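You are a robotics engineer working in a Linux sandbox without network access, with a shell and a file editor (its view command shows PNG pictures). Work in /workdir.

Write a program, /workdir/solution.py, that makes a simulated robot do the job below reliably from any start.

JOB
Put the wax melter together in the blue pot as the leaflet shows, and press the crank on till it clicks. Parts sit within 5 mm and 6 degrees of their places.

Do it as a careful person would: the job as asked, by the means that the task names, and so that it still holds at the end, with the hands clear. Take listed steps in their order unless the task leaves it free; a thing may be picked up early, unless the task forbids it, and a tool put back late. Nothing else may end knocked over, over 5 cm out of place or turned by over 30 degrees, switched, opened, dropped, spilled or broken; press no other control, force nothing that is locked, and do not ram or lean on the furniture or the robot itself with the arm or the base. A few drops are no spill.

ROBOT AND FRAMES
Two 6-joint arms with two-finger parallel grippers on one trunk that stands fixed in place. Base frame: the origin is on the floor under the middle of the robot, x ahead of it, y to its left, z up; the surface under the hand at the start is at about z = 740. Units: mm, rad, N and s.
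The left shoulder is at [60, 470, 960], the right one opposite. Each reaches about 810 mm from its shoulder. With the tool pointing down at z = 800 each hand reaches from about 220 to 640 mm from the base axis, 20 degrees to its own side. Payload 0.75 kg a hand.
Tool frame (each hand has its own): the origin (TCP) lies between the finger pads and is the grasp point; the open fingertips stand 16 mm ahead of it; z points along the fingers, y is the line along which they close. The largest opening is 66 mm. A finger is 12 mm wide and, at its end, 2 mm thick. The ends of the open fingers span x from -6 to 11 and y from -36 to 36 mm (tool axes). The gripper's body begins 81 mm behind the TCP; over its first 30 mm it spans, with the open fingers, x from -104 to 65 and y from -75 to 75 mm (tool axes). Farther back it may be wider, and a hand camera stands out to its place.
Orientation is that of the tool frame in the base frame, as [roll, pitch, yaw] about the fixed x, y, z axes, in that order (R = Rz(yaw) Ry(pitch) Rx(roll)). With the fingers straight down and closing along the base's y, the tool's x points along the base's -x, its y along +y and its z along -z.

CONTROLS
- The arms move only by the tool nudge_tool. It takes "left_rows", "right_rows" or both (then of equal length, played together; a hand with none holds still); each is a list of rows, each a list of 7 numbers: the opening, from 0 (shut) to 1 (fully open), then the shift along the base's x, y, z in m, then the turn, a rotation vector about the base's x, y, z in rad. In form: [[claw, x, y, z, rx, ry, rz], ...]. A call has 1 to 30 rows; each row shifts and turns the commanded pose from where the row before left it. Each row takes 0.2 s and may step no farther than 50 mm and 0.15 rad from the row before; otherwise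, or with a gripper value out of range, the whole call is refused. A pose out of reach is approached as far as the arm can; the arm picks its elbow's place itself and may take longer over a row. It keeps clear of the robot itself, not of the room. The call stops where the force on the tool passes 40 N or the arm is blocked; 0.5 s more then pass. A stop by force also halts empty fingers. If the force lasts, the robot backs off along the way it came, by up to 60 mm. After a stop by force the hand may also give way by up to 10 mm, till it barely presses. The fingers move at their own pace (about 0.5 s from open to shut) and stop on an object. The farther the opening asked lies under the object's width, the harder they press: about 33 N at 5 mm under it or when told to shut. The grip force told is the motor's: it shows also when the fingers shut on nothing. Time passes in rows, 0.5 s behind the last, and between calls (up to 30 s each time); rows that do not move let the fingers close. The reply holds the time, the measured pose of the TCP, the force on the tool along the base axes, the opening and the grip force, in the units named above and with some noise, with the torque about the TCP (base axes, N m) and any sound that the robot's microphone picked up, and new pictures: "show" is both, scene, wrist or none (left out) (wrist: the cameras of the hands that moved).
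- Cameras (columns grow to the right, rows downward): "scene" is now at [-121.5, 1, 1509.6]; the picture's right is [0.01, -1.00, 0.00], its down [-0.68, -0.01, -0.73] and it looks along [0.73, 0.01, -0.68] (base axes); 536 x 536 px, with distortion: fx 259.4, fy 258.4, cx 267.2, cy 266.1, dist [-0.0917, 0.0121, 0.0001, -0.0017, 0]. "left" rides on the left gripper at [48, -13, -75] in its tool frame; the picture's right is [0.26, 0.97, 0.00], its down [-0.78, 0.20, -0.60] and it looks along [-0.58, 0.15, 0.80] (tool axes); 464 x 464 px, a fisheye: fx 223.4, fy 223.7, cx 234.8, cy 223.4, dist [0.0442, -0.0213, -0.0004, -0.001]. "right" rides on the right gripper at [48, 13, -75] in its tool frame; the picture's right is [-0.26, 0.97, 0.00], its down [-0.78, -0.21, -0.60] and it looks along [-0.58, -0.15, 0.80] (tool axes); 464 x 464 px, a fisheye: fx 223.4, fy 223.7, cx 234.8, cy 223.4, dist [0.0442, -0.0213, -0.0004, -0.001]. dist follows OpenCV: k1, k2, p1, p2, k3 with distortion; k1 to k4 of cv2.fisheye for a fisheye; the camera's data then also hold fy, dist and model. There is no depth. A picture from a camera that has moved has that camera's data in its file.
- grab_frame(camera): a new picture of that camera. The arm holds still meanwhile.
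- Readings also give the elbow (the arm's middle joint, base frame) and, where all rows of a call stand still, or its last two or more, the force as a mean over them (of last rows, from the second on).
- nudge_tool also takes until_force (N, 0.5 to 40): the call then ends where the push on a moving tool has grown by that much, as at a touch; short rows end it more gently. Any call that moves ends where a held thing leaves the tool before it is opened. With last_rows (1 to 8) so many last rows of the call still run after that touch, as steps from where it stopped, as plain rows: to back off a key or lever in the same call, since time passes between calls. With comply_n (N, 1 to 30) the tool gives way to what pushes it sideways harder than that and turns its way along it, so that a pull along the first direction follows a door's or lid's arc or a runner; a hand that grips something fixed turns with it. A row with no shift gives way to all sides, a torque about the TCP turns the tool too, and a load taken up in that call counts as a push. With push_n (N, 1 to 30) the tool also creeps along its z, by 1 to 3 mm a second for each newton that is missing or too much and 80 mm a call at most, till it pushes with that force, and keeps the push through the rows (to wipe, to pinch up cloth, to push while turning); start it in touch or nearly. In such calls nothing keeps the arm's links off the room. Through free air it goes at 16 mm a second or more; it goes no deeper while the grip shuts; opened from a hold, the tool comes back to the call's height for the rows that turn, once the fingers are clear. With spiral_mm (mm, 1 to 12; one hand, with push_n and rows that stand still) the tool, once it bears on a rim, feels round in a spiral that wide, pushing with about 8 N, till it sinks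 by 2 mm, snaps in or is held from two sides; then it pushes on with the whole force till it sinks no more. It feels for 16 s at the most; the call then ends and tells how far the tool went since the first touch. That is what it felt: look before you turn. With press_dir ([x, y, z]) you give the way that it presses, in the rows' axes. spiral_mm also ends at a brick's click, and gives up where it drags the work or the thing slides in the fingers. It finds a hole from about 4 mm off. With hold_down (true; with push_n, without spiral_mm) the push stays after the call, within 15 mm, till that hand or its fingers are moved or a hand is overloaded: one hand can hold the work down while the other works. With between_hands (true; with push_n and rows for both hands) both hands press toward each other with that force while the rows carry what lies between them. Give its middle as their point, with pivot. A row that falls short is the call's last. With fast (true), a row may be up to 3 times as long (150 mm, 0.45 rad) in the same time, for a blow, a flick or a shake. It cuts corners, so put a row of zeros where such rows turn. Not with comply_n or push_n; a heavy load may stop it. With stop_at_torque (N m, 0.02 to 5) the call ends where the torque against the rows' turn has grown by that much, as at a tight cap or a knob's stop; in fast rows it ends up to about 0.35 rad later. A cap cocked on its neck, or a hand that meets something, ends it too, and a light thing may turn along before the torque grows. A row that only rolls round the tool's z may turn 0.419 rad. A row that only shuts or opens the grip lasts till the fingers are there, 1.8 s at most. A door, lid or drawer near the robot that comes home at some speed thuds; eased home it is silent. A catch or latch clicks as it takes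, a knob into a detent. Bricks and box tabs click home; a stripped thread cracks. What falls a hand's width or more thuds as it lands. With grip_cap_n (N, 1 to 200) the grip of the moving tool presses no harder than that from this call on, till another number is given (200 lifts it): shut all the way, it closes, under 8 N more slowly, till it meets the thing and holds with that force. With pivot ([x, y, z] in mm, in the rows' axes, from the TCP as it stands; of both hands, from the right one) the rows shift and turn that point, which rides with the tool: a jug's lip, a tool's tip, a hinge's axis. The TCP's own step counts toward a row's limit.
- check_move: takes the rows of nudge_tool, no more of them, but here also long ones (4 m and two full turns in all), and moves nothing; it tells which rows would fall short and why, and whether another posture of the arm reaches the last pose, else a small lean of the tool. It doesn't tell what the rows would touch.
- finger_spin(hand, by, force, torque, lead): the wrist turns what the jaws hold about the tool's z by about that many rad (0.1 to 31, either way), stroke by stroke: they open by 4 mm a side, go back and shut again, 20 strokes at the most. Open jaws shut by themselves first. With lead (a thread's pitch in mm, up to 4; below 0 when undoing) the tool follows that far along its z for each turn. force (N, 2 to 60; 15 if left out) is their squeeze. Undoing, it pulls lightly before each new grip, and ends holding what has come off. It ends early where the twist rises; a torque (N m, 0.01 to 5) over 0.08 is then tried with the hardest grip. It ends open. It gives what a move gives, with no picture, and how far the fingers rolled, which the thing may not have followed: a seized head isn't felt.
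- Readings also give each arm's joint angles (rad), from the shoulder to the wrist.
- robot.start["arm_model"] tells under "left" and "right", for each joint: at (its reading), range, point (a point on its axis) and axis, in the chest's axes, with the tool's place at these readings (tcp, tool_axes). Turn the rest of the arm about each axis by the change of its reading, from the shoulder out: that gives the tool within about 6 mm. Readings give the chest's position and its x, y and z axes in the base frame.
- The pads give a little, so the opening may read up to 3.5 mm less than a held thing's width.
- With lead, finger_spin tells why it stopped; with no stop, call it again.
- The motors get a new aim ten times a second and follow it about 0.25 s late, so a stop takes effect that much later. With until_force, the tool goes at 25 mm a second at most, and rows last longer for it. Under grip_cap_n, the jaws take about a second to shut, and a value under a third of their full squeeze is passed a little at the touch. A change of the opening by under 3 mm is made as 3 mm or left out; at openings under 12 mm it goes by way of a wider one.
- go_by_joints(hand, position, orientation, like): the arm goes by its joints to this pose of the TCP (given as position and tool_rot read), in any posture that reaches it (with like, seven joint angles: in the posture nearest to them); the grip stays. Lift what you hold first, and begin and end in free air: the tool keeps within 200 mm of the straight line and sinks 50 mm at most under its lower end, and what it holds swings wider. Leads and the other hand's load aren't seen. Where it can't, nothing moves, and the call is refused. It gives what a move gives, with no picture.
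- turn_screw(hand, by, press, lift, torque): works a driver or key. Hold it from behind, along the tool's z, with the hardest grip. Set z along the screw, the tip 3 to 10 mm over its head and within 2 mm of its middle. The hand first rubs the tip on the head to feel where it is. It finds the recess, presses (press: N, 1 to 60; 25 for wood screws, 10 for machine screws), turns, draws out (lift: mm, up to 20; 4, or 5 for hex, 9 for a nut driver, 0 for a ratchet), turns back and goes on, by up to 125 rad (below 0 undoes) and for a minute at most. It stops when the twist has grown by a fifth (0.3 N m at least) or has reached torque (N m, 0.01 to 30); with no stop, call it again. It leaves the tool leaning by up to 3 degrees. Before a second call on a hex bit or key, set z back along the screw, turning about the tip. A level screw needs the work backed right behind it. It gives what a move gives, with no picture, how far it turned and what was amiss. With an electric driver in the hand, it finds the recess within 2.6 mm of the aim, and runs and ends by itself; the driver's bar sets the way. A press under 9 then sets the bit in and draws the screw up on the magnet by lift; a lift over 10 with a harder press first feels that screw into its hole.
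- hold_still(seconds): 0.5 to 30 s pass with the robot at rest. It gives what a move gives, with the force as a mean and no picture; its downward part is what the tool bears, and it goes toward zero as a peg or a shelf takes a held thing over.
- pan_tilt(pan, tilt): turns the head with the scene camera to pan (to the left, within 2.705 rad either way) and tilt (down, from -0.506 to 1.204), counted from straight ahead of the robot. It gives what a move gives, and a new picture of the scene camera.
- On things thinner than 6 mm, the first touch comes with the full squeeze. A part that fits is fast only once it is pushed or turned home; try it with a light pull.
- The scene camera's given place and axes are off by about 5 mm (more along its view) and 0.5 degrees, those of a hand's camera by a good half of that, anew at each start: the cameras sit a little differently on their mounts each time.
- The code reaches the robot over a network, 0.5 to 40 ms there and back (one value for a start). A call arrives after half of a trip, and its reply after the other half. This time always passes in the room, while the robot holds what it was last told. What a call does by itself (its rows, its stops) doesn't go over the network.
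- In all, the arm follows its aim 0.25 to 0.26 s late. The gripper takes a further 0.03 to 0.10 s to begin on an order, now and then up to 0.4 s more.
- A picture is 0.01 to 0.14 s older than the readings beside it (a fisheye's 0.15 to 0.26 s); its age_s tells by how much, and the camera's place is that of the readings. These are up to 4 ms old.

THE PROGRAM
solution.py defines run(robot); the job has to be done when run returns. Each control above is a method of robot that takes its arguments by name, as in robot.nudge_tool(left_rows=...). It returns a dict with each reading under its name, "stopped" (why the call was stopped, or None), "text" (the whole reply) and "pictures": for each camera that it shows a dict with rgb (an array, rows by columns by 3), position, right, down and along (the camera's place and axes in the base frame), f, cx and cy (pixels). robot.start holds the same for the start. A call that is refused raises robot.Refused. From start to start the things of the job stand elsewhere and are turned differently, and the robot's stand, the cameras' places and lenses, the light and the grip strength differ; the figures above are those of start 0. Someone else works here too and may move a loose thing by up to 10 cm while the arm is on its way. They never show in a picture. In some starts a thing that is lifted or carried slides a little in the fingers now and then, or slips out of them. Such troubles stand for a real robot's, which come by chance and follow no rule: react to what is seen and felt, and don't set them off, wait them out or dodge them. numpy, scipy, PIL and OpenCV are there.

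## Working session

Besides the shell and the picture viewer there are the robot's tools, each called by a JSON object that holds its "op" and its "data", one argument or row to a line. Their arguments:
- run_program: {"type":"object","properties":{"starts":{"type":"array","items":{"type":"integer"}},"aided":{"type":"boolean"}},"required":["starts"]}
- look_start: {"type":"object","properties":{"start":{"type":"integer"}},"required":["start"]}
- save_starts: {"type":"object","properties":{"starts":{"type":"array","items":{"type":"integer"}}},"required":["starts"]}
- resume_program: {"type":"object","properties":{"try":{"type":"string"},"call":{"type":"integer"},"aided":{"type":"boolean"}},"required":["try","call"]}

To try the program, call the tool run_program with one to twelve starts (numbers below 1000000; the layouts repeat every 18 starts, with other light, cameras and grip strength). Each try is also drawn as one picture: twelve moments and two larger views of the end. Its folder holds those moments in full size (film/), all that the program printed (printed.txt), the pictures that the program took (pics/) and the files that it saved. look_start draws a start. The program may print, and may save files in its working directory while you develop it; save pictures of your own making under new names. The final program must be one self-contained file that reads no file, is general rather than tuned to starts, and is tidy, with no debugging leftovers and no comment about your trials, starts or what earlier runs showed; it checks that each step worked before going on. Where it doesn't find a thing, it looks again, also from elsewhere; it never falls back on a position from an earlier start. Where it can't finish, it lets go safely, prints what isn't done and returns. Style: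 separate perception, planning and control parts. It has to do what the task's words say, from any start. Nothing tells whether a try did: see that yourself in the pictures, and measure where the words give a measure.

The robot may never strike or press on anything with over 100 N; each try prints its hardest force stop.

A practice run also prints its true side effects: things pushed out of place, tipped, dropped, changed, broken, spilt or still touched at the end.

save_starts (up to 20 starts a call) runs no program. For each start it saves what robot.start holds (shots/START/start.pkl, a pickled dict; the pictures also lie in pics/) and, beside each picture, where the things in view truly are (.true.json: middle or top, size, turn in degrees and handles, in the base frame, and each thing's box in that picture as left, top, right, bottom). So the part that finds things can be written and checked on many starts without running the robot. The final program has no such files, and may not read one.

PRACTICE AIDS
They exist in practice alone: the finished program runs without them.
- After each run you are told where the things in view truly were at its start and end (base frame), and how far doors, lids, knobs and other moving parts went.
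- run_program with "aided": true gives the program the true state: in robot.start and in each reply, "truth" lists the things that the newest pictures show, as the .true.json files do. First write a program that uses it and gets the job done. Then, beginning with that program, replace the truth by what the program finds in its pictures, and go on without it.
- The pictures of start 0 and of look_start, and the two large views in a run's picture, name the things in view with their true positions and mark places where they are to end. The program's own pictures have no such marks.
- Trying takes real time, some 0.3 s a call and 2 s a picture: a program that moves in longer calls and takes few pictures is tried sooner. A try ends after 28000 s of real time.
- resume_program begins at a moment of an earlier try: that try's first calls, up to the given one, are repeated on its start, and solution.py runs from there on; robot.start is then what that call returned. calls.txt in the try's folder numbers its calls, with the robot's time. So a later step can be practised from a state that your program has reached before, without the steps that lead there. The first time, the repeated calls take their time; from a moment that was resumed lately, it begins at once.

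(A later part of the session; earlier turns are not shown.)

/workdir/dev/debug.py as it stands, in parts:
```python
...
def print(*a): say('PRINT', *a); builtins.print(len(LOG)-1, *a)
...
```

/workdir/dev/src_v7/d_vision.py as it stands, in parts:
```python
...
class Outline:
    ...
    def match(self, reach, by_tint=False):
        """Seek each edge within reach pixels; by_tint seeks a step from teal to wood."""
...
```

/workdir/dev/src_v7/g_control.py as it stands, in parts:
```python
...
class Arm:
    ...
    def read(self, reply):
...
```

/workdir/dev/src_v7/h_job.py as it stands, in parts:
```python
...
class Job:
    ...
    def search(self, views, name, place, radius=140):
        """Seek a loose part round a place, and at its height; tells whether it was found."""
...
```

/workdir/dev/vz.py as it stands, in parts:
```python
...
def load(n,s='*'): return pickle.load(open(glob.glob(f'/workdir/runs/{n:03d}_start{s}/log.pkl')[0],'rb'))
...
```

```bash
cd /workdir; awk '$1>=325 && $1<=450' runs/025_start122/trace.txt | cut -c1-170 | sed 's/ bias [^ ]*//; s/ eq [^ ]*//' 
```

```text
325    . l swing<travel at 324.6,-21.6,949.4 e 4.9,2.7,-0.6 F -6,13,-3 w 65.9
326   see pot 0.61 (283.1,1.5,741.7 y178.0 t0.4) T[281.0,0.6,740 y178 t0]
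326   see wax pot 0.50 (284.3,0.1,762.0 y-46.9 t0.4) T[281.0,-1.0,760 y-43 t0]
326   see lid 0.84 (285.2,1.8,850.0 y177.0 t0.4) T[282.0,0.0,848 y177 t0]
326   see stopper 0.78 (284.8,-32.5,865.1 y-69.7 t0.4) T[281.0,-34.0,863 y-73 t2]
327 grip -> 0.0 25.6
328    . l slide<press_home at 284.3,-38.9,948.1 e -2.3,-2.0,-1.7 F 7,-15,3 w 0.0
329    . l slide<settle at 285.4,-36.2,912.3 e -1.2,0.7,2.1 F 2,-5,-0 w 0.0
330    . l creep<settle at 287.1,-36.7,911.4 e 0.5,0.1,1.2 F 0,1,2 w 0.0
331    . l creep<press_home at 286.6,-36.9,904.9 e -0.0,0.0,1.8 F -0,1,7 w 0.0
332    . l creep<press_home at 287.1,-37.8,904.9 e 0.5,-0.8,6.8 F 1,-3,9 w 0.0
333    . l press<press_home at 286.6,-37.6,904.0 e -0.5,0.2,-0.9 F 2,-4,14 w 0.0
334    . l press<press_home at 286.6,-37.6,904.0 e -0.5,0.2,-0.9 F -1,2,16 w 0.0
335    . l relax<press_home at 286.4,-36.9,904.0 e -0.2,0.7,0.1 F 2,-3,0 w 0.0
336    . l slide<back_off at 286.5,-36.0,937.9 e 0.1,0.9,-6.1 F 0,-1,-4 w 0.0
337    . l swing<travel at 322.7,-19.1,955.2 e 4.9,0.5,5.2 F -2,4,-2 w 0.0
340    . l swing<travel at 246.9,-44.5,947.1 e -3.5,0.4,-2.9 F 6,-15,1 w 65.7
341   see pot 0.58 (283.1,1.7,741.8 y177.9 t0.4) T[281.0,0.6,740 y178 t0]
341   see wax pot 0.49 (284.3,0.2,762.0 y-46.9 t0.4) T[281.0,-1.0,760 y-43 t0]
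341   see lid 0.82 (285.2,1.7,850.1 y177.0 t0.4) T[282.0,0.0,848 y177 t0]
341   see stopper 0.73 (284.5,-32.4,865.1 y-69.7 t0.4) T[281.0,-34.0,863 y-73 t0]
341   see stopper 0.73 (284.6,-32.5,864.8 y-69.7 t0.4) T[281.0,-34.0,863 y-73 t0]
341   lean stopper (284.8,-33.0,864.7 y-69.7 t2.5) T[281.0,-34.0,863 y-73 t0]
341 CHECK stopper 0.0
342    . l swing<travel at 324.7,465.3,1074.3 e -5.3,-4.7,-5.7 F 6,-0,3 w 65.7
342 PLAN thermometer right cost 2.8 lean 4 q 0.52,0.08,2.40,-0.13,0.72,2.33 > 1.17,0.78,0.95,-0.03,1.36,-0.37 goal (287.0,40.5,814.7 y177.5 t0.0)
343    . r swing<travel at 327.9,-363.7,862.5 e 2.1,1.2,-0.2 F 2,0,3 w 65.9
345    . r swing<travel at 255.9,-351.7,863.1 e 0.8,0.2,0.3 F 5,2,-1 w 65.9
346   see thermometer 0.65 (292.2,-354.0,749.5 y-10.4 t1.0) T[289.0,-356.0,748 y0 t2]
346   dial (292.2,-354.0,749.5 y0.4 t1.0) T[289.0,-356.0,748 y0 t2]
348    . r slide<pick at 293.2,-359.6,864.7 e 1.1,-0.4,1.5 F -5,-2,1 w 50.0
349    . r slide<pick at 292.9,-358.0,834.0 e 0.8,1.1,0.2 F 2,-0,3 w 50.0
350    . r slide<settle at 293.4,-358.1,819.9 e 1.3,1.1,0.1 F 1,0,2 w 50.0
351    . r creep<settle at 291.6,-359.3,819.5 e -0.6,-0.2,-0.3 F -4,-1,1 w 50.0
352 grip -> 28.3 32.9
353    . r slide<put_in at 292.8,-358.0,854.4 e 1.3,1.1,-1.1 F 0,-0,-4 w 28.6
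354    . r slide<travel at 292.3,-360.0,994.5 e -0.6,-2.0,-1.6 F 0,1,-5 w 28.6
355    . r swing<travel at 283.7,44.9,998.6 e -4.4,0.3,2.5 F -5,-13,-6 w 28.3
356    . r slide<travel at 290.1,44.9,958.6 e 2.0,0.2,-2.8 F 6,14,2 w 28.3
357 held thermometer 0.61 shift 0.1,0.7,5.0 turn -0.2,-27.0,-0.3 (290.2,68.2,890.0 y177.5 t27.3) T[287.0,40.0,880 y167 t1]
357   dial (290.2,68.2,890.0 y170.4 t27.3) T[287.0,40.0,880 y167 t1]
357   see pot 0.49 (283.7,2.2,739.7 y177.2 t0.3) T[281.0,0.6,740 y178 t0]
357   see wax pot 0.00 (284.0,0.4,759.7 y-47.5 t0.3) T[281.0,-1.0,760 y-43 t0]
357   see lid 0.86 (284.3,2.0,847.7 y176.4 t0.2) T[282.0,0.0,848 y177 t0]
357   see stopper 0.83 (283.2,-32.1,862.7 y-70.3 t0.3) T[281.0,-34.0,863 y-73 t0]
358    . r slide<settle at 286.4,53.2,943.2 e -0.7,1.5,-3.5 F 2,5,0 w 28.3
359    . r slide<settle at 288.2,51.6,950.1 e 1.1,-0.1,3.3 F 4,15,0 w 28.3
360    . r creep<settle at 279.5,34.3,949.2 e -0.3,-0.6,1.0 F -1,-3,0 w 28.3
361    . r creep<settle at 279.4,34.3,947.8 e -0.5,-0.4,0.9 F -2,-7,-0 w 28.3
362    . r creep<enter at 280.0,35.5,943.0 e 0.0,0.4,1.0 F -3,-9,-1 w 28.3
363    . r creep<enter at 280.2,34.5,936.2 e 0.1,-0.9,0.1 F -5,-15,-3 w 28.3
363 enter True off 0.2,-1.3,-6.9
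364    . r slide<sink at 281.8,39.5,933.9 e -0.2,0.7,11.5 F 4,14,7 w 28.3
364 PRINT lowered thermometer False off 2.2,5.6,49.7,14.1,-6.1,-0.2
365    . r slide<travel at 281.0,38.5,961.5 e -0.8,-1.0,0.3 F 6,14,2 w 28.3
366    . r swing<travel at 288.0,50.8,963.2 e 0.9,-0.9,2.0 F 6,18,1 w 28.3
367 held thermometer 0.66 shift -0.7,-0.1,0.7 turn -0.0,-0.1,-0.0 (299.1,65.9,892.1 y175.2 t22.1) T[293.0,39.0,882 y170 t14]
367   dial (299.1,65.9,892.1 y175.0 t22.1) T[293.0,39.0,882 y170 t14]
367   see pot 0.45 (284.0,2.7,739.7 y177.2 t0.2) T[281.0,0.6,740 y178 t0]
367   see wax pot 0.00 (284.3,0.8,759.7 y-47.5 t0.2) T[281.0,-1.0,760 y-43 t0]
367   see lid 0.82 (284.5,2.4,847.7 y176.4 t0.1) T[282.0,0.0,848 y177 t0]
367   see stopper 0.76 (283.4,-31.6,862.7 y-70.3 t0.2) T[281.0,-34.0,863 y-73 t0]
368    . r slide<settle at 286.9,50.9,944.2 e -0.2,-0.8,-3.5 F -2,-7,-1 w 28.3
369    . r slide<settle at 286.7,50.8,949.5 e -0.5,-0.9,1.9 F -4,-12,-4 w 28.3
370    . r creep<settle at 280.2,34.8,946.7 e 0.5,0.2,-2.1 F 4,10,2 w 28.3
371    . r creep<enter at 279.4,35.1,944.1 e -0.5,0.2,1.3 F 3,6,2 w 28.3
372    . r creep<enter at 279.8,34.7,938.5 e -0.2,-0.4,1.6 F -3,-12,-2 w 28.3
372 enter True off -0.2,-0.6,-5.4
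373    . r slide<sink at 281.6,39.5,933.6 e -0.1,0.6,9.2 F 5,16,5 w 28.3
373 PRINT lowered thermometer False off 1.7,5.6,48.6,13.9,-5.9,0.1
374    . r slide<travel at 280.8,37.4,960.0 e -0.8,-2.1,-2.0 F 2,5,-2 w 28.3
375    . r swing<travel at 287.5,51.5,964.5 e 0.3,-0.3,2.5 F 7,17,2 w 28.3
376 held thermometer 0.65 shift -0.5,-0.5,0.7 turn -0.0,-0.0,-0.2 (299.0,67.1,893.0 y175.2 t22.0) T[293.0,39.0,883 y170 t15]
376   dial (299.0,67.1,893.0 y175.2 t22.0) T[293.0,39.0,883 y170 t15]
376   see pot 0.44 (283.4,1.7,739.7 y177.1 t0.2) T[281.0,0.6,740 y178 t0]
376   see wax pot 0.00 (283.8,-0.6,759.7 y-47.7 t0.1) T[281.0,-1.0,760 y-43 t0]
376   see lid 0.83 (284.0,0.9,847.7 y176.2 t0.1) T[281.0,-1.3,848 y176 t0]
376   see stopper 0.74 (282.7,-33.1,862.7 y-70.4 t0.1) T[280.0,-35.0,863 y-73 t0]
377    . r slide<settle at 288.4,52.1,942.8 e 0.5,1.1,-5.8 F 4,12,2 w 28.3
378    . r slide<settle at 287.7,51.1,953.0 e -0.2,0.2,4.5 F 0,4,-3 w 28.3
379    . r creep<settle at 279.7,33.7,946.3 e -0.6,-0.6,-3.5 F -5,-15,-4 w 28.3
380    . r creep<settle at 281.0,34.6,946.4 e 0.4,0.4,-2.2 F 3,5,-2 w 28.3
381    . r creep<enter at 281.1,34.3,942.8 e 0.3,-0.4,-0.8 F -3,-8,-0 w 28.3
382    . r creep<enter at 280.4,35.5,936.8 e -0.6,0.6,-0.9 F -3,-13,-2 w 28.3
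382 enter True off -0.8,0.4,-7.9
383    . r slide<sink at 280.4,42.7,933.8 e -2.0,3.3,10.5 F 3,16,6 w 28.3
383 PRINT lowered thermometer False off 0.0,10.0,48.1,14.2,-6.0,0.6
384    . r slide<travel at 280.1,40.6,961.7 e -0.2,-2.1,-1.0 F 0,-0,-2 w 28.3
385    . r swing<travel at 287.8,50.7,965.3 e 1.6,0.7,2.7 F -4,-15,-4 w 28.3
386 held thermometer 0.71 shift -2.2,-0.6,7.7 turn 0.9,32.8,-0.4 (303.2,29.7,885.5 y175.7 t17.7) T[293.0,33.0,880 y167 t22]
386   dial (303.2,29.7,885.5 y170.3 t17.7) T[293.0,33.0,880 y167 t22]
386   see pot 0.49 (283.8,1.7,740.0 y177.3 t0.2) T[281.0,0.6,740 y178 t0]
386   see wax pot 0.00 (284.0,-1.0,760.0 y-47.6 t0.2) T[281.0,-1.0,760 y-43 t0]
386   see lid 0.83 (283.9,0.5,848.0 y176.2 t0.2) T[281.0,-2.3,848 y176 t0]
386   see stopper 0.73 (282.6,-33.4,863.0 y-70.4 t0.2) T[280.0,-36.0,863 y-73 t0]
387    . r slide<settle at 287.8,43.7,962.1 e 3.5,4.4,2.8 F 6,14,1 w 28.3
388    . r slide<settle at 284.1,38.1,958.6 e -0.2,-1.1,-0.8 F 1,3,-2 w 28.3
389    . r creep<settle at 283.8,37.8,958.6 e -0.5,-1.4,-0.8 F -1,-6,-4 w 28.3
390    . r creep<settle at 284.7,39.9,961.4 e 0.4,0.8,2.1 F 0,0,-1 w 28.3
391    . r creep<settle at 283.8,39.0,957.9 e -0.6,-0.4,-1.4 F -5,-13,-4 w 28.3
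392    . r creep<settle at 284.8,39.7,958.2 e 0.4,0.2,-1.1 F 0,-1,-3 w 28.3
393    . r creep<enter at 285.6,41.6,957.1 e 0.9,1.5,2.7 F -1,-5,0 w 28.3
394    . r creep<enter at 285.1,41.7,952.9 e 0.1,1.0,4.6 F -4,-8,3 w 28.3
395    . r creep<enter at 286.1,42.0,953.0 e 1.2,1.2,5.7 F -5,-10,2 w 28.3
396    . r slide<settle at 284.7,39.9,959.5 e 0.4,0.7,0.2 F 5,12,0 w 28.3
397    . r creep<enter at 285.1,40.0,954.1 e 0.5,0.2,-0.2 F -4,-8,0 w 28.3
398    . r creep<enter at 285.4,41.6,953.1 e 0.7,1.4,4.7 F -3,-9,2 w 28.3
399    . r creep<enter at 285.5,43.0,952.9 e 0.5,2.4,8.6 F -5,-8,4 w 28.3
400    . r creep<enter at 285.7,43.3,952.8 e 0.5,2.1,11.4 F -3,-7,7 w 28.3
400 enter False off 1.3,4.2,-2.5
400 PRINT lowered thermometer False off 1.1,4.2,56.2,0.1,0.1,0.3
401    . r slide<travel at 285.4,44.5,970.8 e -0.3,1.2,-2.5 F -2,-3,-4 w 28.3
402    . r swing<travel at 285.6,40.7,973.9 e -0.6,0.4,0.6 F 3,7,-1 w 28.3
403 held thermometer 0.69 shift -0.1,-0.8,-0.1 turn -0.4,1.4,0.2 (286.2,38.5,890.0 y176.7 t1.3) T[283.0,33.0,890 y177 t8]
403   dial (286.2,38.5,890.0 y176.8 t1.3) T[283.0,33.0,890 y177 t8]
403   see pot 0.57 (283.3,2.7,739.6 y177.2 t0.2) T[281.0,0.6,740 y178 t0]
403   see wax pot 0.00 (283.8,-1.1,759.6 y-47.7 t0.2) T[281.0,-1.0,760 y-43 t0]
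403   see lid 0.85 (283.6,0.1,847.6 y176.2 t0.2) T[281.0,-2.3,848 y176 t0]
403   see stopper 0.81 (282.3,-33.9,862.5 y-70.5 t0.2) T[280.0,-36.0,863 y-73 t0]
404    . r slide<settle at 285.1,41.1,958.7 e 0.9,-0.2,-0.4 F 6,11,0 w 28.3
405    . r creep<enter at 285.6,42.7,955.7 e 0.9,1.1,1.6 F -2,-5,0 w 28.3
406    . r creep<enter at 285.6,43.0,953.1 e 0.7,0.9,5.0 F -5,-10,2 w 28.3
407    . r creep<enter at 285.6,43.2,953.0 e 0.4,0.8,5.9 F -4,-9,4 w 28.3
408    . r slide<settle at 285.1,40.8,959.8 e 0.9,-0.4,0.7 F 7,13,0 w 28.3
409    . r creep<settle at 284.3,40.9,959.0 e 0.0,-0.1,-0.1 F -2,-5,-2 w 28.3
410    . r creep<enter at 284.2,42.5,952.7 e -0.3,1.1,-1.4 F -5,-10,-1 w 28.3
411    . r creep<enter at 284.9,43.5,952.6 e 0.2,1.5,4.5 F -4,-10,2 w 28.3
412    . r creep<enter at 284.8,44.8,952.5 e -0.2,2.2,8.4 F -4,-9,5 w 28.3
413    . r creep<enter at 285.4,45.8,952.1 e 0.1,2.5,11.0 F -4,-8,6 w 28.3
413 enter False off 0.4,4.3,-3.0
413 PRINT lowered thermometer False off 0.2,4.1,55.7,-0.2,0.5,-0.1
414    . r slide<travel at 285.2,46.9,972.7 e -0.1,1.1,-0.4 F -1,-2,-4 w 28.3
415    . r swing<travel at 286.0,39.7,973.6 e 0.8,0.4,0.4 F 7,12,1 w 28.3
416 held thermometer 0.64 shift -0.9,-0.2,0.3 turn -0.3,3.1,0.3 (286.9,36.7,889.4 y176.3 t2.9) T[284.0,31.0,890 y177 t10]
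416   dial (286.9,36.7,889.4 y176.5 t2.9) T[284.0,31.0,890 y177 t10]
416   see pot 0.58 (283.4,2.1,739.4 y177.2 t0.1) T[281.0,0.6,740 y178 t0]
416   see wax pot 0.00 (284.1,-1.4,759.5 y-47.7 t0.1) T[281.0,-1.0,760 y-43 t0]
416   see lid 0.85 (283.9,0.0,847.5 y176.2 t0.0) T[281.0,-2.3,848 y176 t0]
416   see stopper 0.83 (282.6,-34.0,862.5 y-70.5 t0.1) T[280.0,-36.0,863 y-73 t0]
417    . r slide<settle at 287.7,36.0,959.4 e 1.1,0.3,0.4 F 6,13,1 w 28.1
418    . r creep<settle at 286.7,35.5,958.8 e 0.0,-0.3,-0.2 F -1,-3,-1 w 28.1
419    . r creep<enter at 287.6,37.2,955.2 e 0.8,0.9,1.3 F -3,-6,-1 w 28.1
420    . r creep<enter at 286.5,36.5,946.7 e -0.7,-0.3,-1.3 F -5,-10,-2 w 28.1
420 enter True off -1.1,-0.8,-8.2
421    . r slide<sink at 286.4,41.8,941.2 e -0.1,5.5,7.9 F 2,7,7 w 28.1
421 PRINT lowered thermometer False off -0.5,7.2,45.0,0.7,0.2,0.3
421 PRINT Trying again, as the thermometer does not go in.
423    . r slide<travel at 285.8,41.6,1005.7 e -0.6,-0.2,-1.9 F -3,-5,-4 w 28.1
425    . r swing<travel at 294.3,-351.1,1012.4 e 1.4,3.0,4.8 F 4,3,1 w 28.1
426    . r slide<travel at 294.2,-351.3,873.6 e 1.4,2.8,-0.4 F -0,1,3 w 28.1
427    . r slide<settle at 293.9,-352.9,864.5 e 1.0,1.2,0.4 F 1,1,2 w 28.1
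428    . r creep<settle at 292.0,-354.8,863.9 e -1.4,-0.9,-0.2 F -4,-2,1 w 28.1
429    . r creep<settle at 293.5,-353.9,864.1 e 0.1,0.1,0.0 F -1,-1,-1 w 28.1
430    . r creep<enter at 293.3,-354.4,858.3 e -0.6,-0.7,-0.7 F -4,-3,2 w 28.1
431    . r creep<enter at 296.8,-355.6,857.0 e 2.4,-2.3,4.0 F -3,-5,14 w 28.3
432    . r creep<enter at 298.8,-356.0,856.0 e 3.8,-2.5,3.9 F -1,-4,14 w 28.3
432 enter True off 4.5,-3.5,-4.0
433    . r slide<sink at 298.1,-355.3,845.0 e 2.3,-0.2,1.7 F 1,0,4 w 28.3
434    . r slide<sink at 295.3,-354.7,832.6 e 2.5,-0.6,2.0 F 1,-1,5 w 28.3
434 lowered thermometer True off 3.0,-0.5,-1.0,0.0,-0.4,-0.3
436    . r slide<back_off at 295.2,-353.9,872.2 e 0.1,0.9,0.5 F -1,-0,-5 w 42.4
436 PLAN thermometer right cost 2.7 lean 4 q 0.50,0.08,2.41,-0.13,0.69,2.13 > 1.16,0.78,0.97,-0.03,1.34,-0.35 goal (286.5,38.9,812.2 y176.7 t0.0)
437    . r swing<travel at 260.9,-360.3,862.1 e 2.3,-0.5,-0.4 F 5,4,0 w 42.4
440    . r swing<travel at 332.0,-360.4,865.2 e 1.4,-0.8,2.6 F -5,-1,0 w 65.9
441   see thermometer 0.21 (284.9,-362.3,748.7 y0.1 t1.1) T[270.0,-335.0,771 y99 t90]
441 PRINT Trying again, as the thermometer is no longer where it was.
442    . r swing<travel at 204.9,-296.4,965.0 e -0.1,-1.2,0.0 F 3,2,-1 w 65.9
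444    . r swing<travel at 187.0,-481.7,964.5 e 0.1,-1.1,-0.5 F 3,2,2 w 65.9
446    . r swing<travel at 298.8,-423.5,963.9 e -0.9,1.6,-1.1 F -5,-1,-2 w 65.9
448    . r swing<travel at 249.4,-340.4,964.3 e -0.6,1.2,-0.7 F -4,-4,-2 w 65.9
449   in block thermometer 0.15 (291.1,-355.3,748.6 y-0.4 t0.1) T[270.0,-335.0,771 y99 t90]
449   seek thermometer 0.37 (376.2,-199.2,765.8 y6.7 t97.2) T[270.0,-335.0,771 y99 t90]
450    . r swing<travel at 328.0,-471.4,1078.1 e -2.0,-1.4,-1.9 F 0,1,-4 w 65.9
```

```bash
cd /workdir && awk '$1>=215 && $1<=250' runs/025_start127/trace.txt | cut -c1-170 | sed 's/ bias [^ ]*//; s/ eq [^ ]*//'
```

```text
215    . r slide<back_off at 285.3,0.3,935.0 e 1.2,2.6,3.6 F 1,1,-3 w 33.5
216    . r slide<travel at 285.6,1.1,942.5 e 0.3,0.9,1.3 F 1,0,-3 w 33.5
217    . r swing<travel at 250.7,16.0,952.5 e -1.6,1.7,3.3 F -0,-1,-4 w 33.5
220    . r swing<travel at 309.6,-31.8,948.6 e 0.4,-2.0,-0.6 F 6,10,1 w 65.9
221   see pot 0.56 (282.7,-6.4,741.1 y-39.8 t0.7) T[281.6,-5.9,740 y-40 t0]
221   see wax pot 0.54 (280.2,-8.0,761.3 y-61.5 t0.7) T[280.0,-7.0,760 y-57 t0]
221   see lid 0.76 (281.3,-6.8,849.4 y-37.9 t0.6) T[281.2,-6.0,848 y-39 t0]
221   see lid 0.76 (281.3,-6.8,849.6 y-37.9 t0.4) T[281.2,-6.0,848 y-39 t0]
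221 CHECK lid -0.1
222    . r swing<travel at 329.2,-469.7,1080.8 e -0.8,0.3,0.8 F 4,1,2 w 65.9
222 PLAN strainer left cost 3.6 lean 0 q 0.59,0.78,1.33,0.06,1.02,-0.13 > 1.07,0.63,1.25,0.07,1.24,-1.13 goal (302.1,20.1,840.8 y-84.8 t0.0)
223    . l swing<travel at 508.6,199.0,819.9 e -0.3,-4.3,1.9 F -9,4,1 w 65.9
225    . l swing<travel at 455.5,149.4,816.2 e -2.4,-3.1,-1.8 F 9,-6,-3 w 65.9
226   see strainer 0.74 (479.7,181.0,744.6 y-0.1 t0.1) T[479.0,177.0,744 y-76 t0]
228    . l slide<pick at 485.2,180.8,817.5 e 2.1,2.9,1.4 F -9,4,1 w 59.9
229    . l slide<pick at 482.9,178.1,796.6 e -0.2,0.3,-0.0 F 2,0,3 w 59.9
230    . l slide<settle at 482.2,178.4,782.4 e -0.9,0.5,-0.2 F 1,-1,3 w 59.9
231 grip -> 38.9 26.8
232    . l slide<put_in at 481.8,178.6,816.1 e -0.4,0.3,-2.1 F -0,-0,-5 w 38.9
233 PRINT ! ['heard: thud', 'stopped in row 9 (left hand): the held thing left the tool; the commanded pose is now the measured one']
233 PRINT Trying again, as a move was cut short (stopped in row 9 (left hand): the held thing left the tool; the commanded pose is now the measured one).
234 PRINT ! ['heard: thud, thud']
236    . l slide<back_off at 480.3,180.2,1004.0 e -1.4,1.1,-0.2 F -7,4,-4 w 14.0
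237    . l swing<travel at 389.5,127.9,989.2 e -1.1,0.4,-3.5 F 9,-7,1 w 14.0
238    . l slide<travel at 390.4,127.8,964.5 e -0.1,0.3,-0.5 F 2,-1,3 w 14.0
241    . l slide<travel at 389.5,128.7,992.9 e -0.5,0.3,0.4 F 0,1,-3 w 65.9
242    . l swing<travel at 402.4,311.9,992.6 e 1.1,-1.5,0.0 F 7,-4,1 w 65.9
243    . l slide<travel at 402.4,314.3,965.8 e 1.0,1.0,0.8 F 0,-1,2 w 65.9
245    . l slide<travel at 402.2,315.0,992.0 e 0.1,0.4,-0.7 F 1,-0,-4 w 65.9
246    . l swing<travel at 503.5,239.4,992.7 e -0.7,-1.7,0.0 F -5,4,-2 w 65.9
247    . l slide<travel at 503.8,241.0,965.8 e -0.3,-0.1,0.8 F -0,-0,2 w 65.9
249    . l slide<travel at 502.9,242.0,992.4 e -0.9,0.8,0.5 F 0,-1,-4 w 65.9
250    . l swing<travel at 417.9,182.3,991.8 e 0.5,-1.1,-0.1 F -11,9,-3 w 65.9
```

```bash
cd /workdir && python3 - <<'E'
import glob,re,pickle,numpy as np
n=0
for f in sorted(glob.glob('runs/0*/trace.txt')):
    L=open(f).read().split('\n'); n+=1
    part=None; zg=None
    for i,l in enumerate(L):
        m=re.search(r'PLAN (.*?) (left|right)',l)
        if m: part,hand=m[1],m[2]
        if 'grip ->' in l: g=int(l.split()[0]); gl=l
        if 'left the tool' in l and '!' in l:
            c=int(l.split()[0])
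            try:
                LOG=pickle.load(open(f.replace('trace.txt','log.pkl'),'rb'))
                LOG=LOG[0] if isinstance(LOG,tuple) else LOG
                d=np.array(LOG[c][2][hand+'_position'])-LOG[g][2][hand+'_position']
                w=[LOG[k][2][hand+'_gripper_width'] for k in range(g,min(c+2,len(LOG)))][-7:]
                print(f[5:-10],part,'calls after grip',c-g,re.search(r'row \d+',l)[0],'of',len(LOG[c][1][hand+'_rows']),'moved',d.round(),'dt',round(LOG[c][2]['clock']-LOG[g][2]['clock'],1),w,gl.split()[-1],'thud' in l)
            except Exception as e: print(f,part,e)
print(n)
E
grep -n "def track_held" -A42 src/e_search.py
```

```text
009_start5 wax pot calls after grip 1 row 6 of 6 moved [-0. -0. 37.] dt 2.1 [2.0, 0.0, 0.0] 23.9 False
010_start29 strainer calls after grip 1 row 6 of 6 moved [-1.  1. 33.] dt 2.0 [38.8, 0.0, 0.0] 26.4 False
011_start29 stopper calls after grip 9 row 2 of 2 moved [   2. -389.  134.] dt 15.2 [12.2, 12.2, 12.2, 12.2, 12.2, 0.0, 0.0] 27.2 False
011_start39 wax pot calls after grip 1 row 6 of 6 moved [-0. -0. 37.] dt 2.1 [2.9, 0.0, 0.0] 32.8 False
011_start41 lid calls after grip 1 row 6 of 6 moved [-2. -1. 34.] dt 2.1 [19.5, 0.0, 0.0] 33.1 False
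012_start50 thermometer calls after grip 1 row 5 of 6 moved [ 0. -0. 32.] dt 1.9 [28.5, 0.0, 0.0] 33.1 False
013_start9 thermometer calls after grip 1 row 5 of 6 moved [ 1.  1. 34.] dt 1.9 [28.6, 0.0, 0.0] 30.3 False
018_start66 lid calls after grip 2 row 5 of 9 moved [ -1.  -1. 117.] dt 3.7 [18.3, 18.3, 0.0, 0.0] 30.8 False
018_start80 trivet calls after grip 2 row 5 of 7 moved [ -0.  -0. 122.] dt 3.7 [9.2, 9.2, 0.0, 0.0] 32.9 False
018_start80 thermometer calls after grip 1 row 5 of 6 moved [ 1. -1. 32.] dt 1.9 [28.6, 0.0, 0.0] 33.1 False
020_start96 lid calls after grip 2 row 7 of 9 moved [ -1.  -2. 145.] dt 4.1 [19.4, 19.4, 0.0, 0.0] 30.0 False
020_start99 trivet calls after grip 1 row 6 of 6 moved [ 1. -1. 36.] dt 2.0 [9.3, 0.0, 0.0] 29.5 False
021_start111 trivet calls after grip 1 row 6 of 6 moved [-1.  2. 35.] dt 2.0 [9.2, 0.0, 0.0] 32.8 False
021_start128 stirrer calls after grip 1 row 6 of 6 moved [ 1.  0. 34.] dt 2.2 [6.7, 0.0, 0.0] 33.1 False
025_start120 lid calls after grip 2 row 5 of 9 moved [  0.  -0. 109.] dt 3.6 [18.0, 18.0, 0.0, 0.0] 32.6 False
025_start122 lid calls after grip 1 row 6 of 6 moved [ 2.  1. 36.] dt 2.4 [19.3, 0.0, 0.0] 33.1 False
025_start127 strainer calls after grip 2 row 9 of 9 moved [ -1.  -1. 181.] dt 4.7 [38.9, 38.9, 0.0, 0.0] 26.8 True
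025_start80 crank calls after grip 1 row 6 of 6 moved [ 0. -0. 36.] dt 2.4 [18.5, 0.0, 0.0] 33.1 False
118
146:def track_held(view, thing, others):
147-    """Fit a thing in the fingers, where it may have turned, slid or swung; returns its likeness."""
148-    def fitted(pose):
149-        turns = pivoted(pose, pose[:3, 2], 20 if SYMMETRY[thing.name] else 0, 1)
150-        pose = best_pose([view], thing, turns, others, grid((2, 1), (1, 1)))
151-        thing.put(pose, loose((1.5, 0.7, 1.5), (1, 2, 2)), view.hand, PAD)
152-        fit([view], [thing], [thing.play], others, (7, 5, 4, 3, 2))
153-        return likeness([view], thing, others), thing.pose
154-
155-    expected = thing.pose
156-    score, pose = fitted(expected)
157-    if score < 0.6:
158-        swings = pivoted(expected, (0, 1, 0), 30, 3)
159-        slid = fitted(best_pose([view], thing, swings, others, grid((9, 1.5), (1, 1), (12, 1.5))))
160-        if slid[0] > score + 0.07:
161-            score, pose = slid
162-    thing.put(pose, holder=view.hand)
163-    return score
164-
165-
166-def likely_poses(views, name, posture, centre, radius, others):
167-    """Where in a level square a thing may be in a posture.
168-
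169-    Its round part is sought first, tile by tile, and then its turn; a long lying thing is sought whole.
170-    """
171-    tile, whole = 50.0, name in STALKED and is_level(posture)
172-    key = Thing(name, posture, SHAPES[name][:None if whole else 1])
173-    spots = [best_shift(views, key, shift(*centre[:2]) @ shift(*corner) @ turn_z(yaw) @ posture,
174-                        grid(*[(tile / 2, 3.5 if whole else 2.5)] * 2), others)
175-             for corner in grid(*[(radius + tile / 2, tile)] * 2)
176-             for yaw in (np.arange(0, 2 * math.pi, 8 / key.radius) if whole else [0])]
177-    if whole:
178-        return strongest(spots, 4, 15)
179-    top = max(score for score, _ in spots)
180-    period, span = (2 * math.pi, (24, 3)) if abs(posture[2, 2]) < 0.9 else (SYMMETRY[name] or DEG, (6, 2))
181-    finds = [best_shift(views, Thing(name, spot), spot @ inverse(posture) @ turn_z(yaw) @ posture,
182-                        grid(span, span), others)
183-             for spot in strongest([s for s in spots if s[0] > 0.8 * top], 3, 20)
184-             for yaw in np.arange(0, period, 6 * DEG)]
185-    return strongest(finds, 3, 12)
186-
187-
188-def seek(views, name, postures, centre, radius, others=()):
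```

```bash
cd /workdir && python3 - <<'E'
import glob,re,numpy as np,collections
D=collections.defaultdict(list)
for f in sorted(glob.glob('runs/01[1-9]_*/trace.txt')+glob.glob('runs/02*/trace.txt')):
    first=False
    for l in open(f):
        if 'grip ->' in l: first=True
        m=re.match(r'(\d+) held (.*?) (\d\.\d\d) shift (\S+) turn (\S+)',l)
        if m:
            s=np.array(m[4].split(','),float)
            D[m[2],first].append(s[2]); first=False
for k,v in sorted(D.items()): print(k,len(v),np.histogram(v,[-20,-3,-1.5,1.5,2.5,3.5,4.5,5.5,6.5,7.5,9,20])[0])
E
cat dev/replay.py; ls runs/025_start122/pics | grep png | sed -n 70,90p | tr '\n' ' '
```

```text
('crank', False) 2 [0 0 2 0 0 0 0 0 0 0 0]
('crank', True) 131 [  6   8 116   0   1   0   0   0   0   0   0]
('lid', True) 77 [ 0  0 66  0  1  4  4  0  2  0  0]
('stirrer', False) 4 [0 0 2 1 0 0 0 0 0 0 1]
('stirrer', True) 95 [ 0  1 92  0  1  0  0  0  0  0  1]
('stopper', True) 77 [ 0  0 74  2  1  0  0  0  0  0  0]
('strainer', True) 75 [ 0  1 71  2  1  0  0  0  0  0  0]
('thermometer', False) 6 [0 0 4 1 0 0 0 0 0 1 0]
('thermometer', True) 73 [ 0  0 61  7  2  0  3  0  0  0  0]
('trivet', False) 2 [0 0 2 0 0 0 0 0 0 0 0]
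('trivet', True) 81 [ 0  0 70  3  4  1  1  2  0  0  0]
('wax pot', False) 4 [0 0 2 0 1 0 0 1 0 0 0]
('wax pot', True) 81 [ 0  0 73  2  1  1  1  1  1  0  1]
import eng
from eng import *
G=eng.__dict__
class Done(Exception): pass
class Replay:
    class Refused(Exception): pass
    def __init__(s,n,st,upto=9999):
        s.n,s.st,s.upto=n,st,upto; s.LOG,_=runlog(n,st); s.i=0; s.start=with_rgb(n,st,s.LOG,0)
    def __getattr__(s,name):
        def f(**k):
            s.i+=1
            if s.i>min(s.upto,len(s.LOG)-1): raise Done('end')
            nm,kk,o=s.LOG[s.i]
            if nm!=name or kk.get('show')!=k.get('show'): raise Done(f'diverged at {s.i}')
            return with_rgb(s.n,s.st,s.LOG,s.i) if o['pictures'] else o
        return f
    def truth(s,name): return truth_at(s.LOG,s.i,name)
def hook(owner,name,after):
    old=G[name] if owner is None else getattr(owner,name)
    def new(*a,**k):
        r=old(*a,**k); after(r,*a,**k); return r
    if owner is None: G[name]=new
    else: setattr(owner,name,new)
310_left.png 325_left.png 327_left.png 330_left.png 332_left.png 346_left.png 360_left.png 363_left.png 365_left.png 367_left.png 380_left.png 382_left.png 386_right.png 388_right.png 399_right.png 410_right.png 419_right.png 430_right.png 447_right.png 460_right.png 484_right.png 
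```

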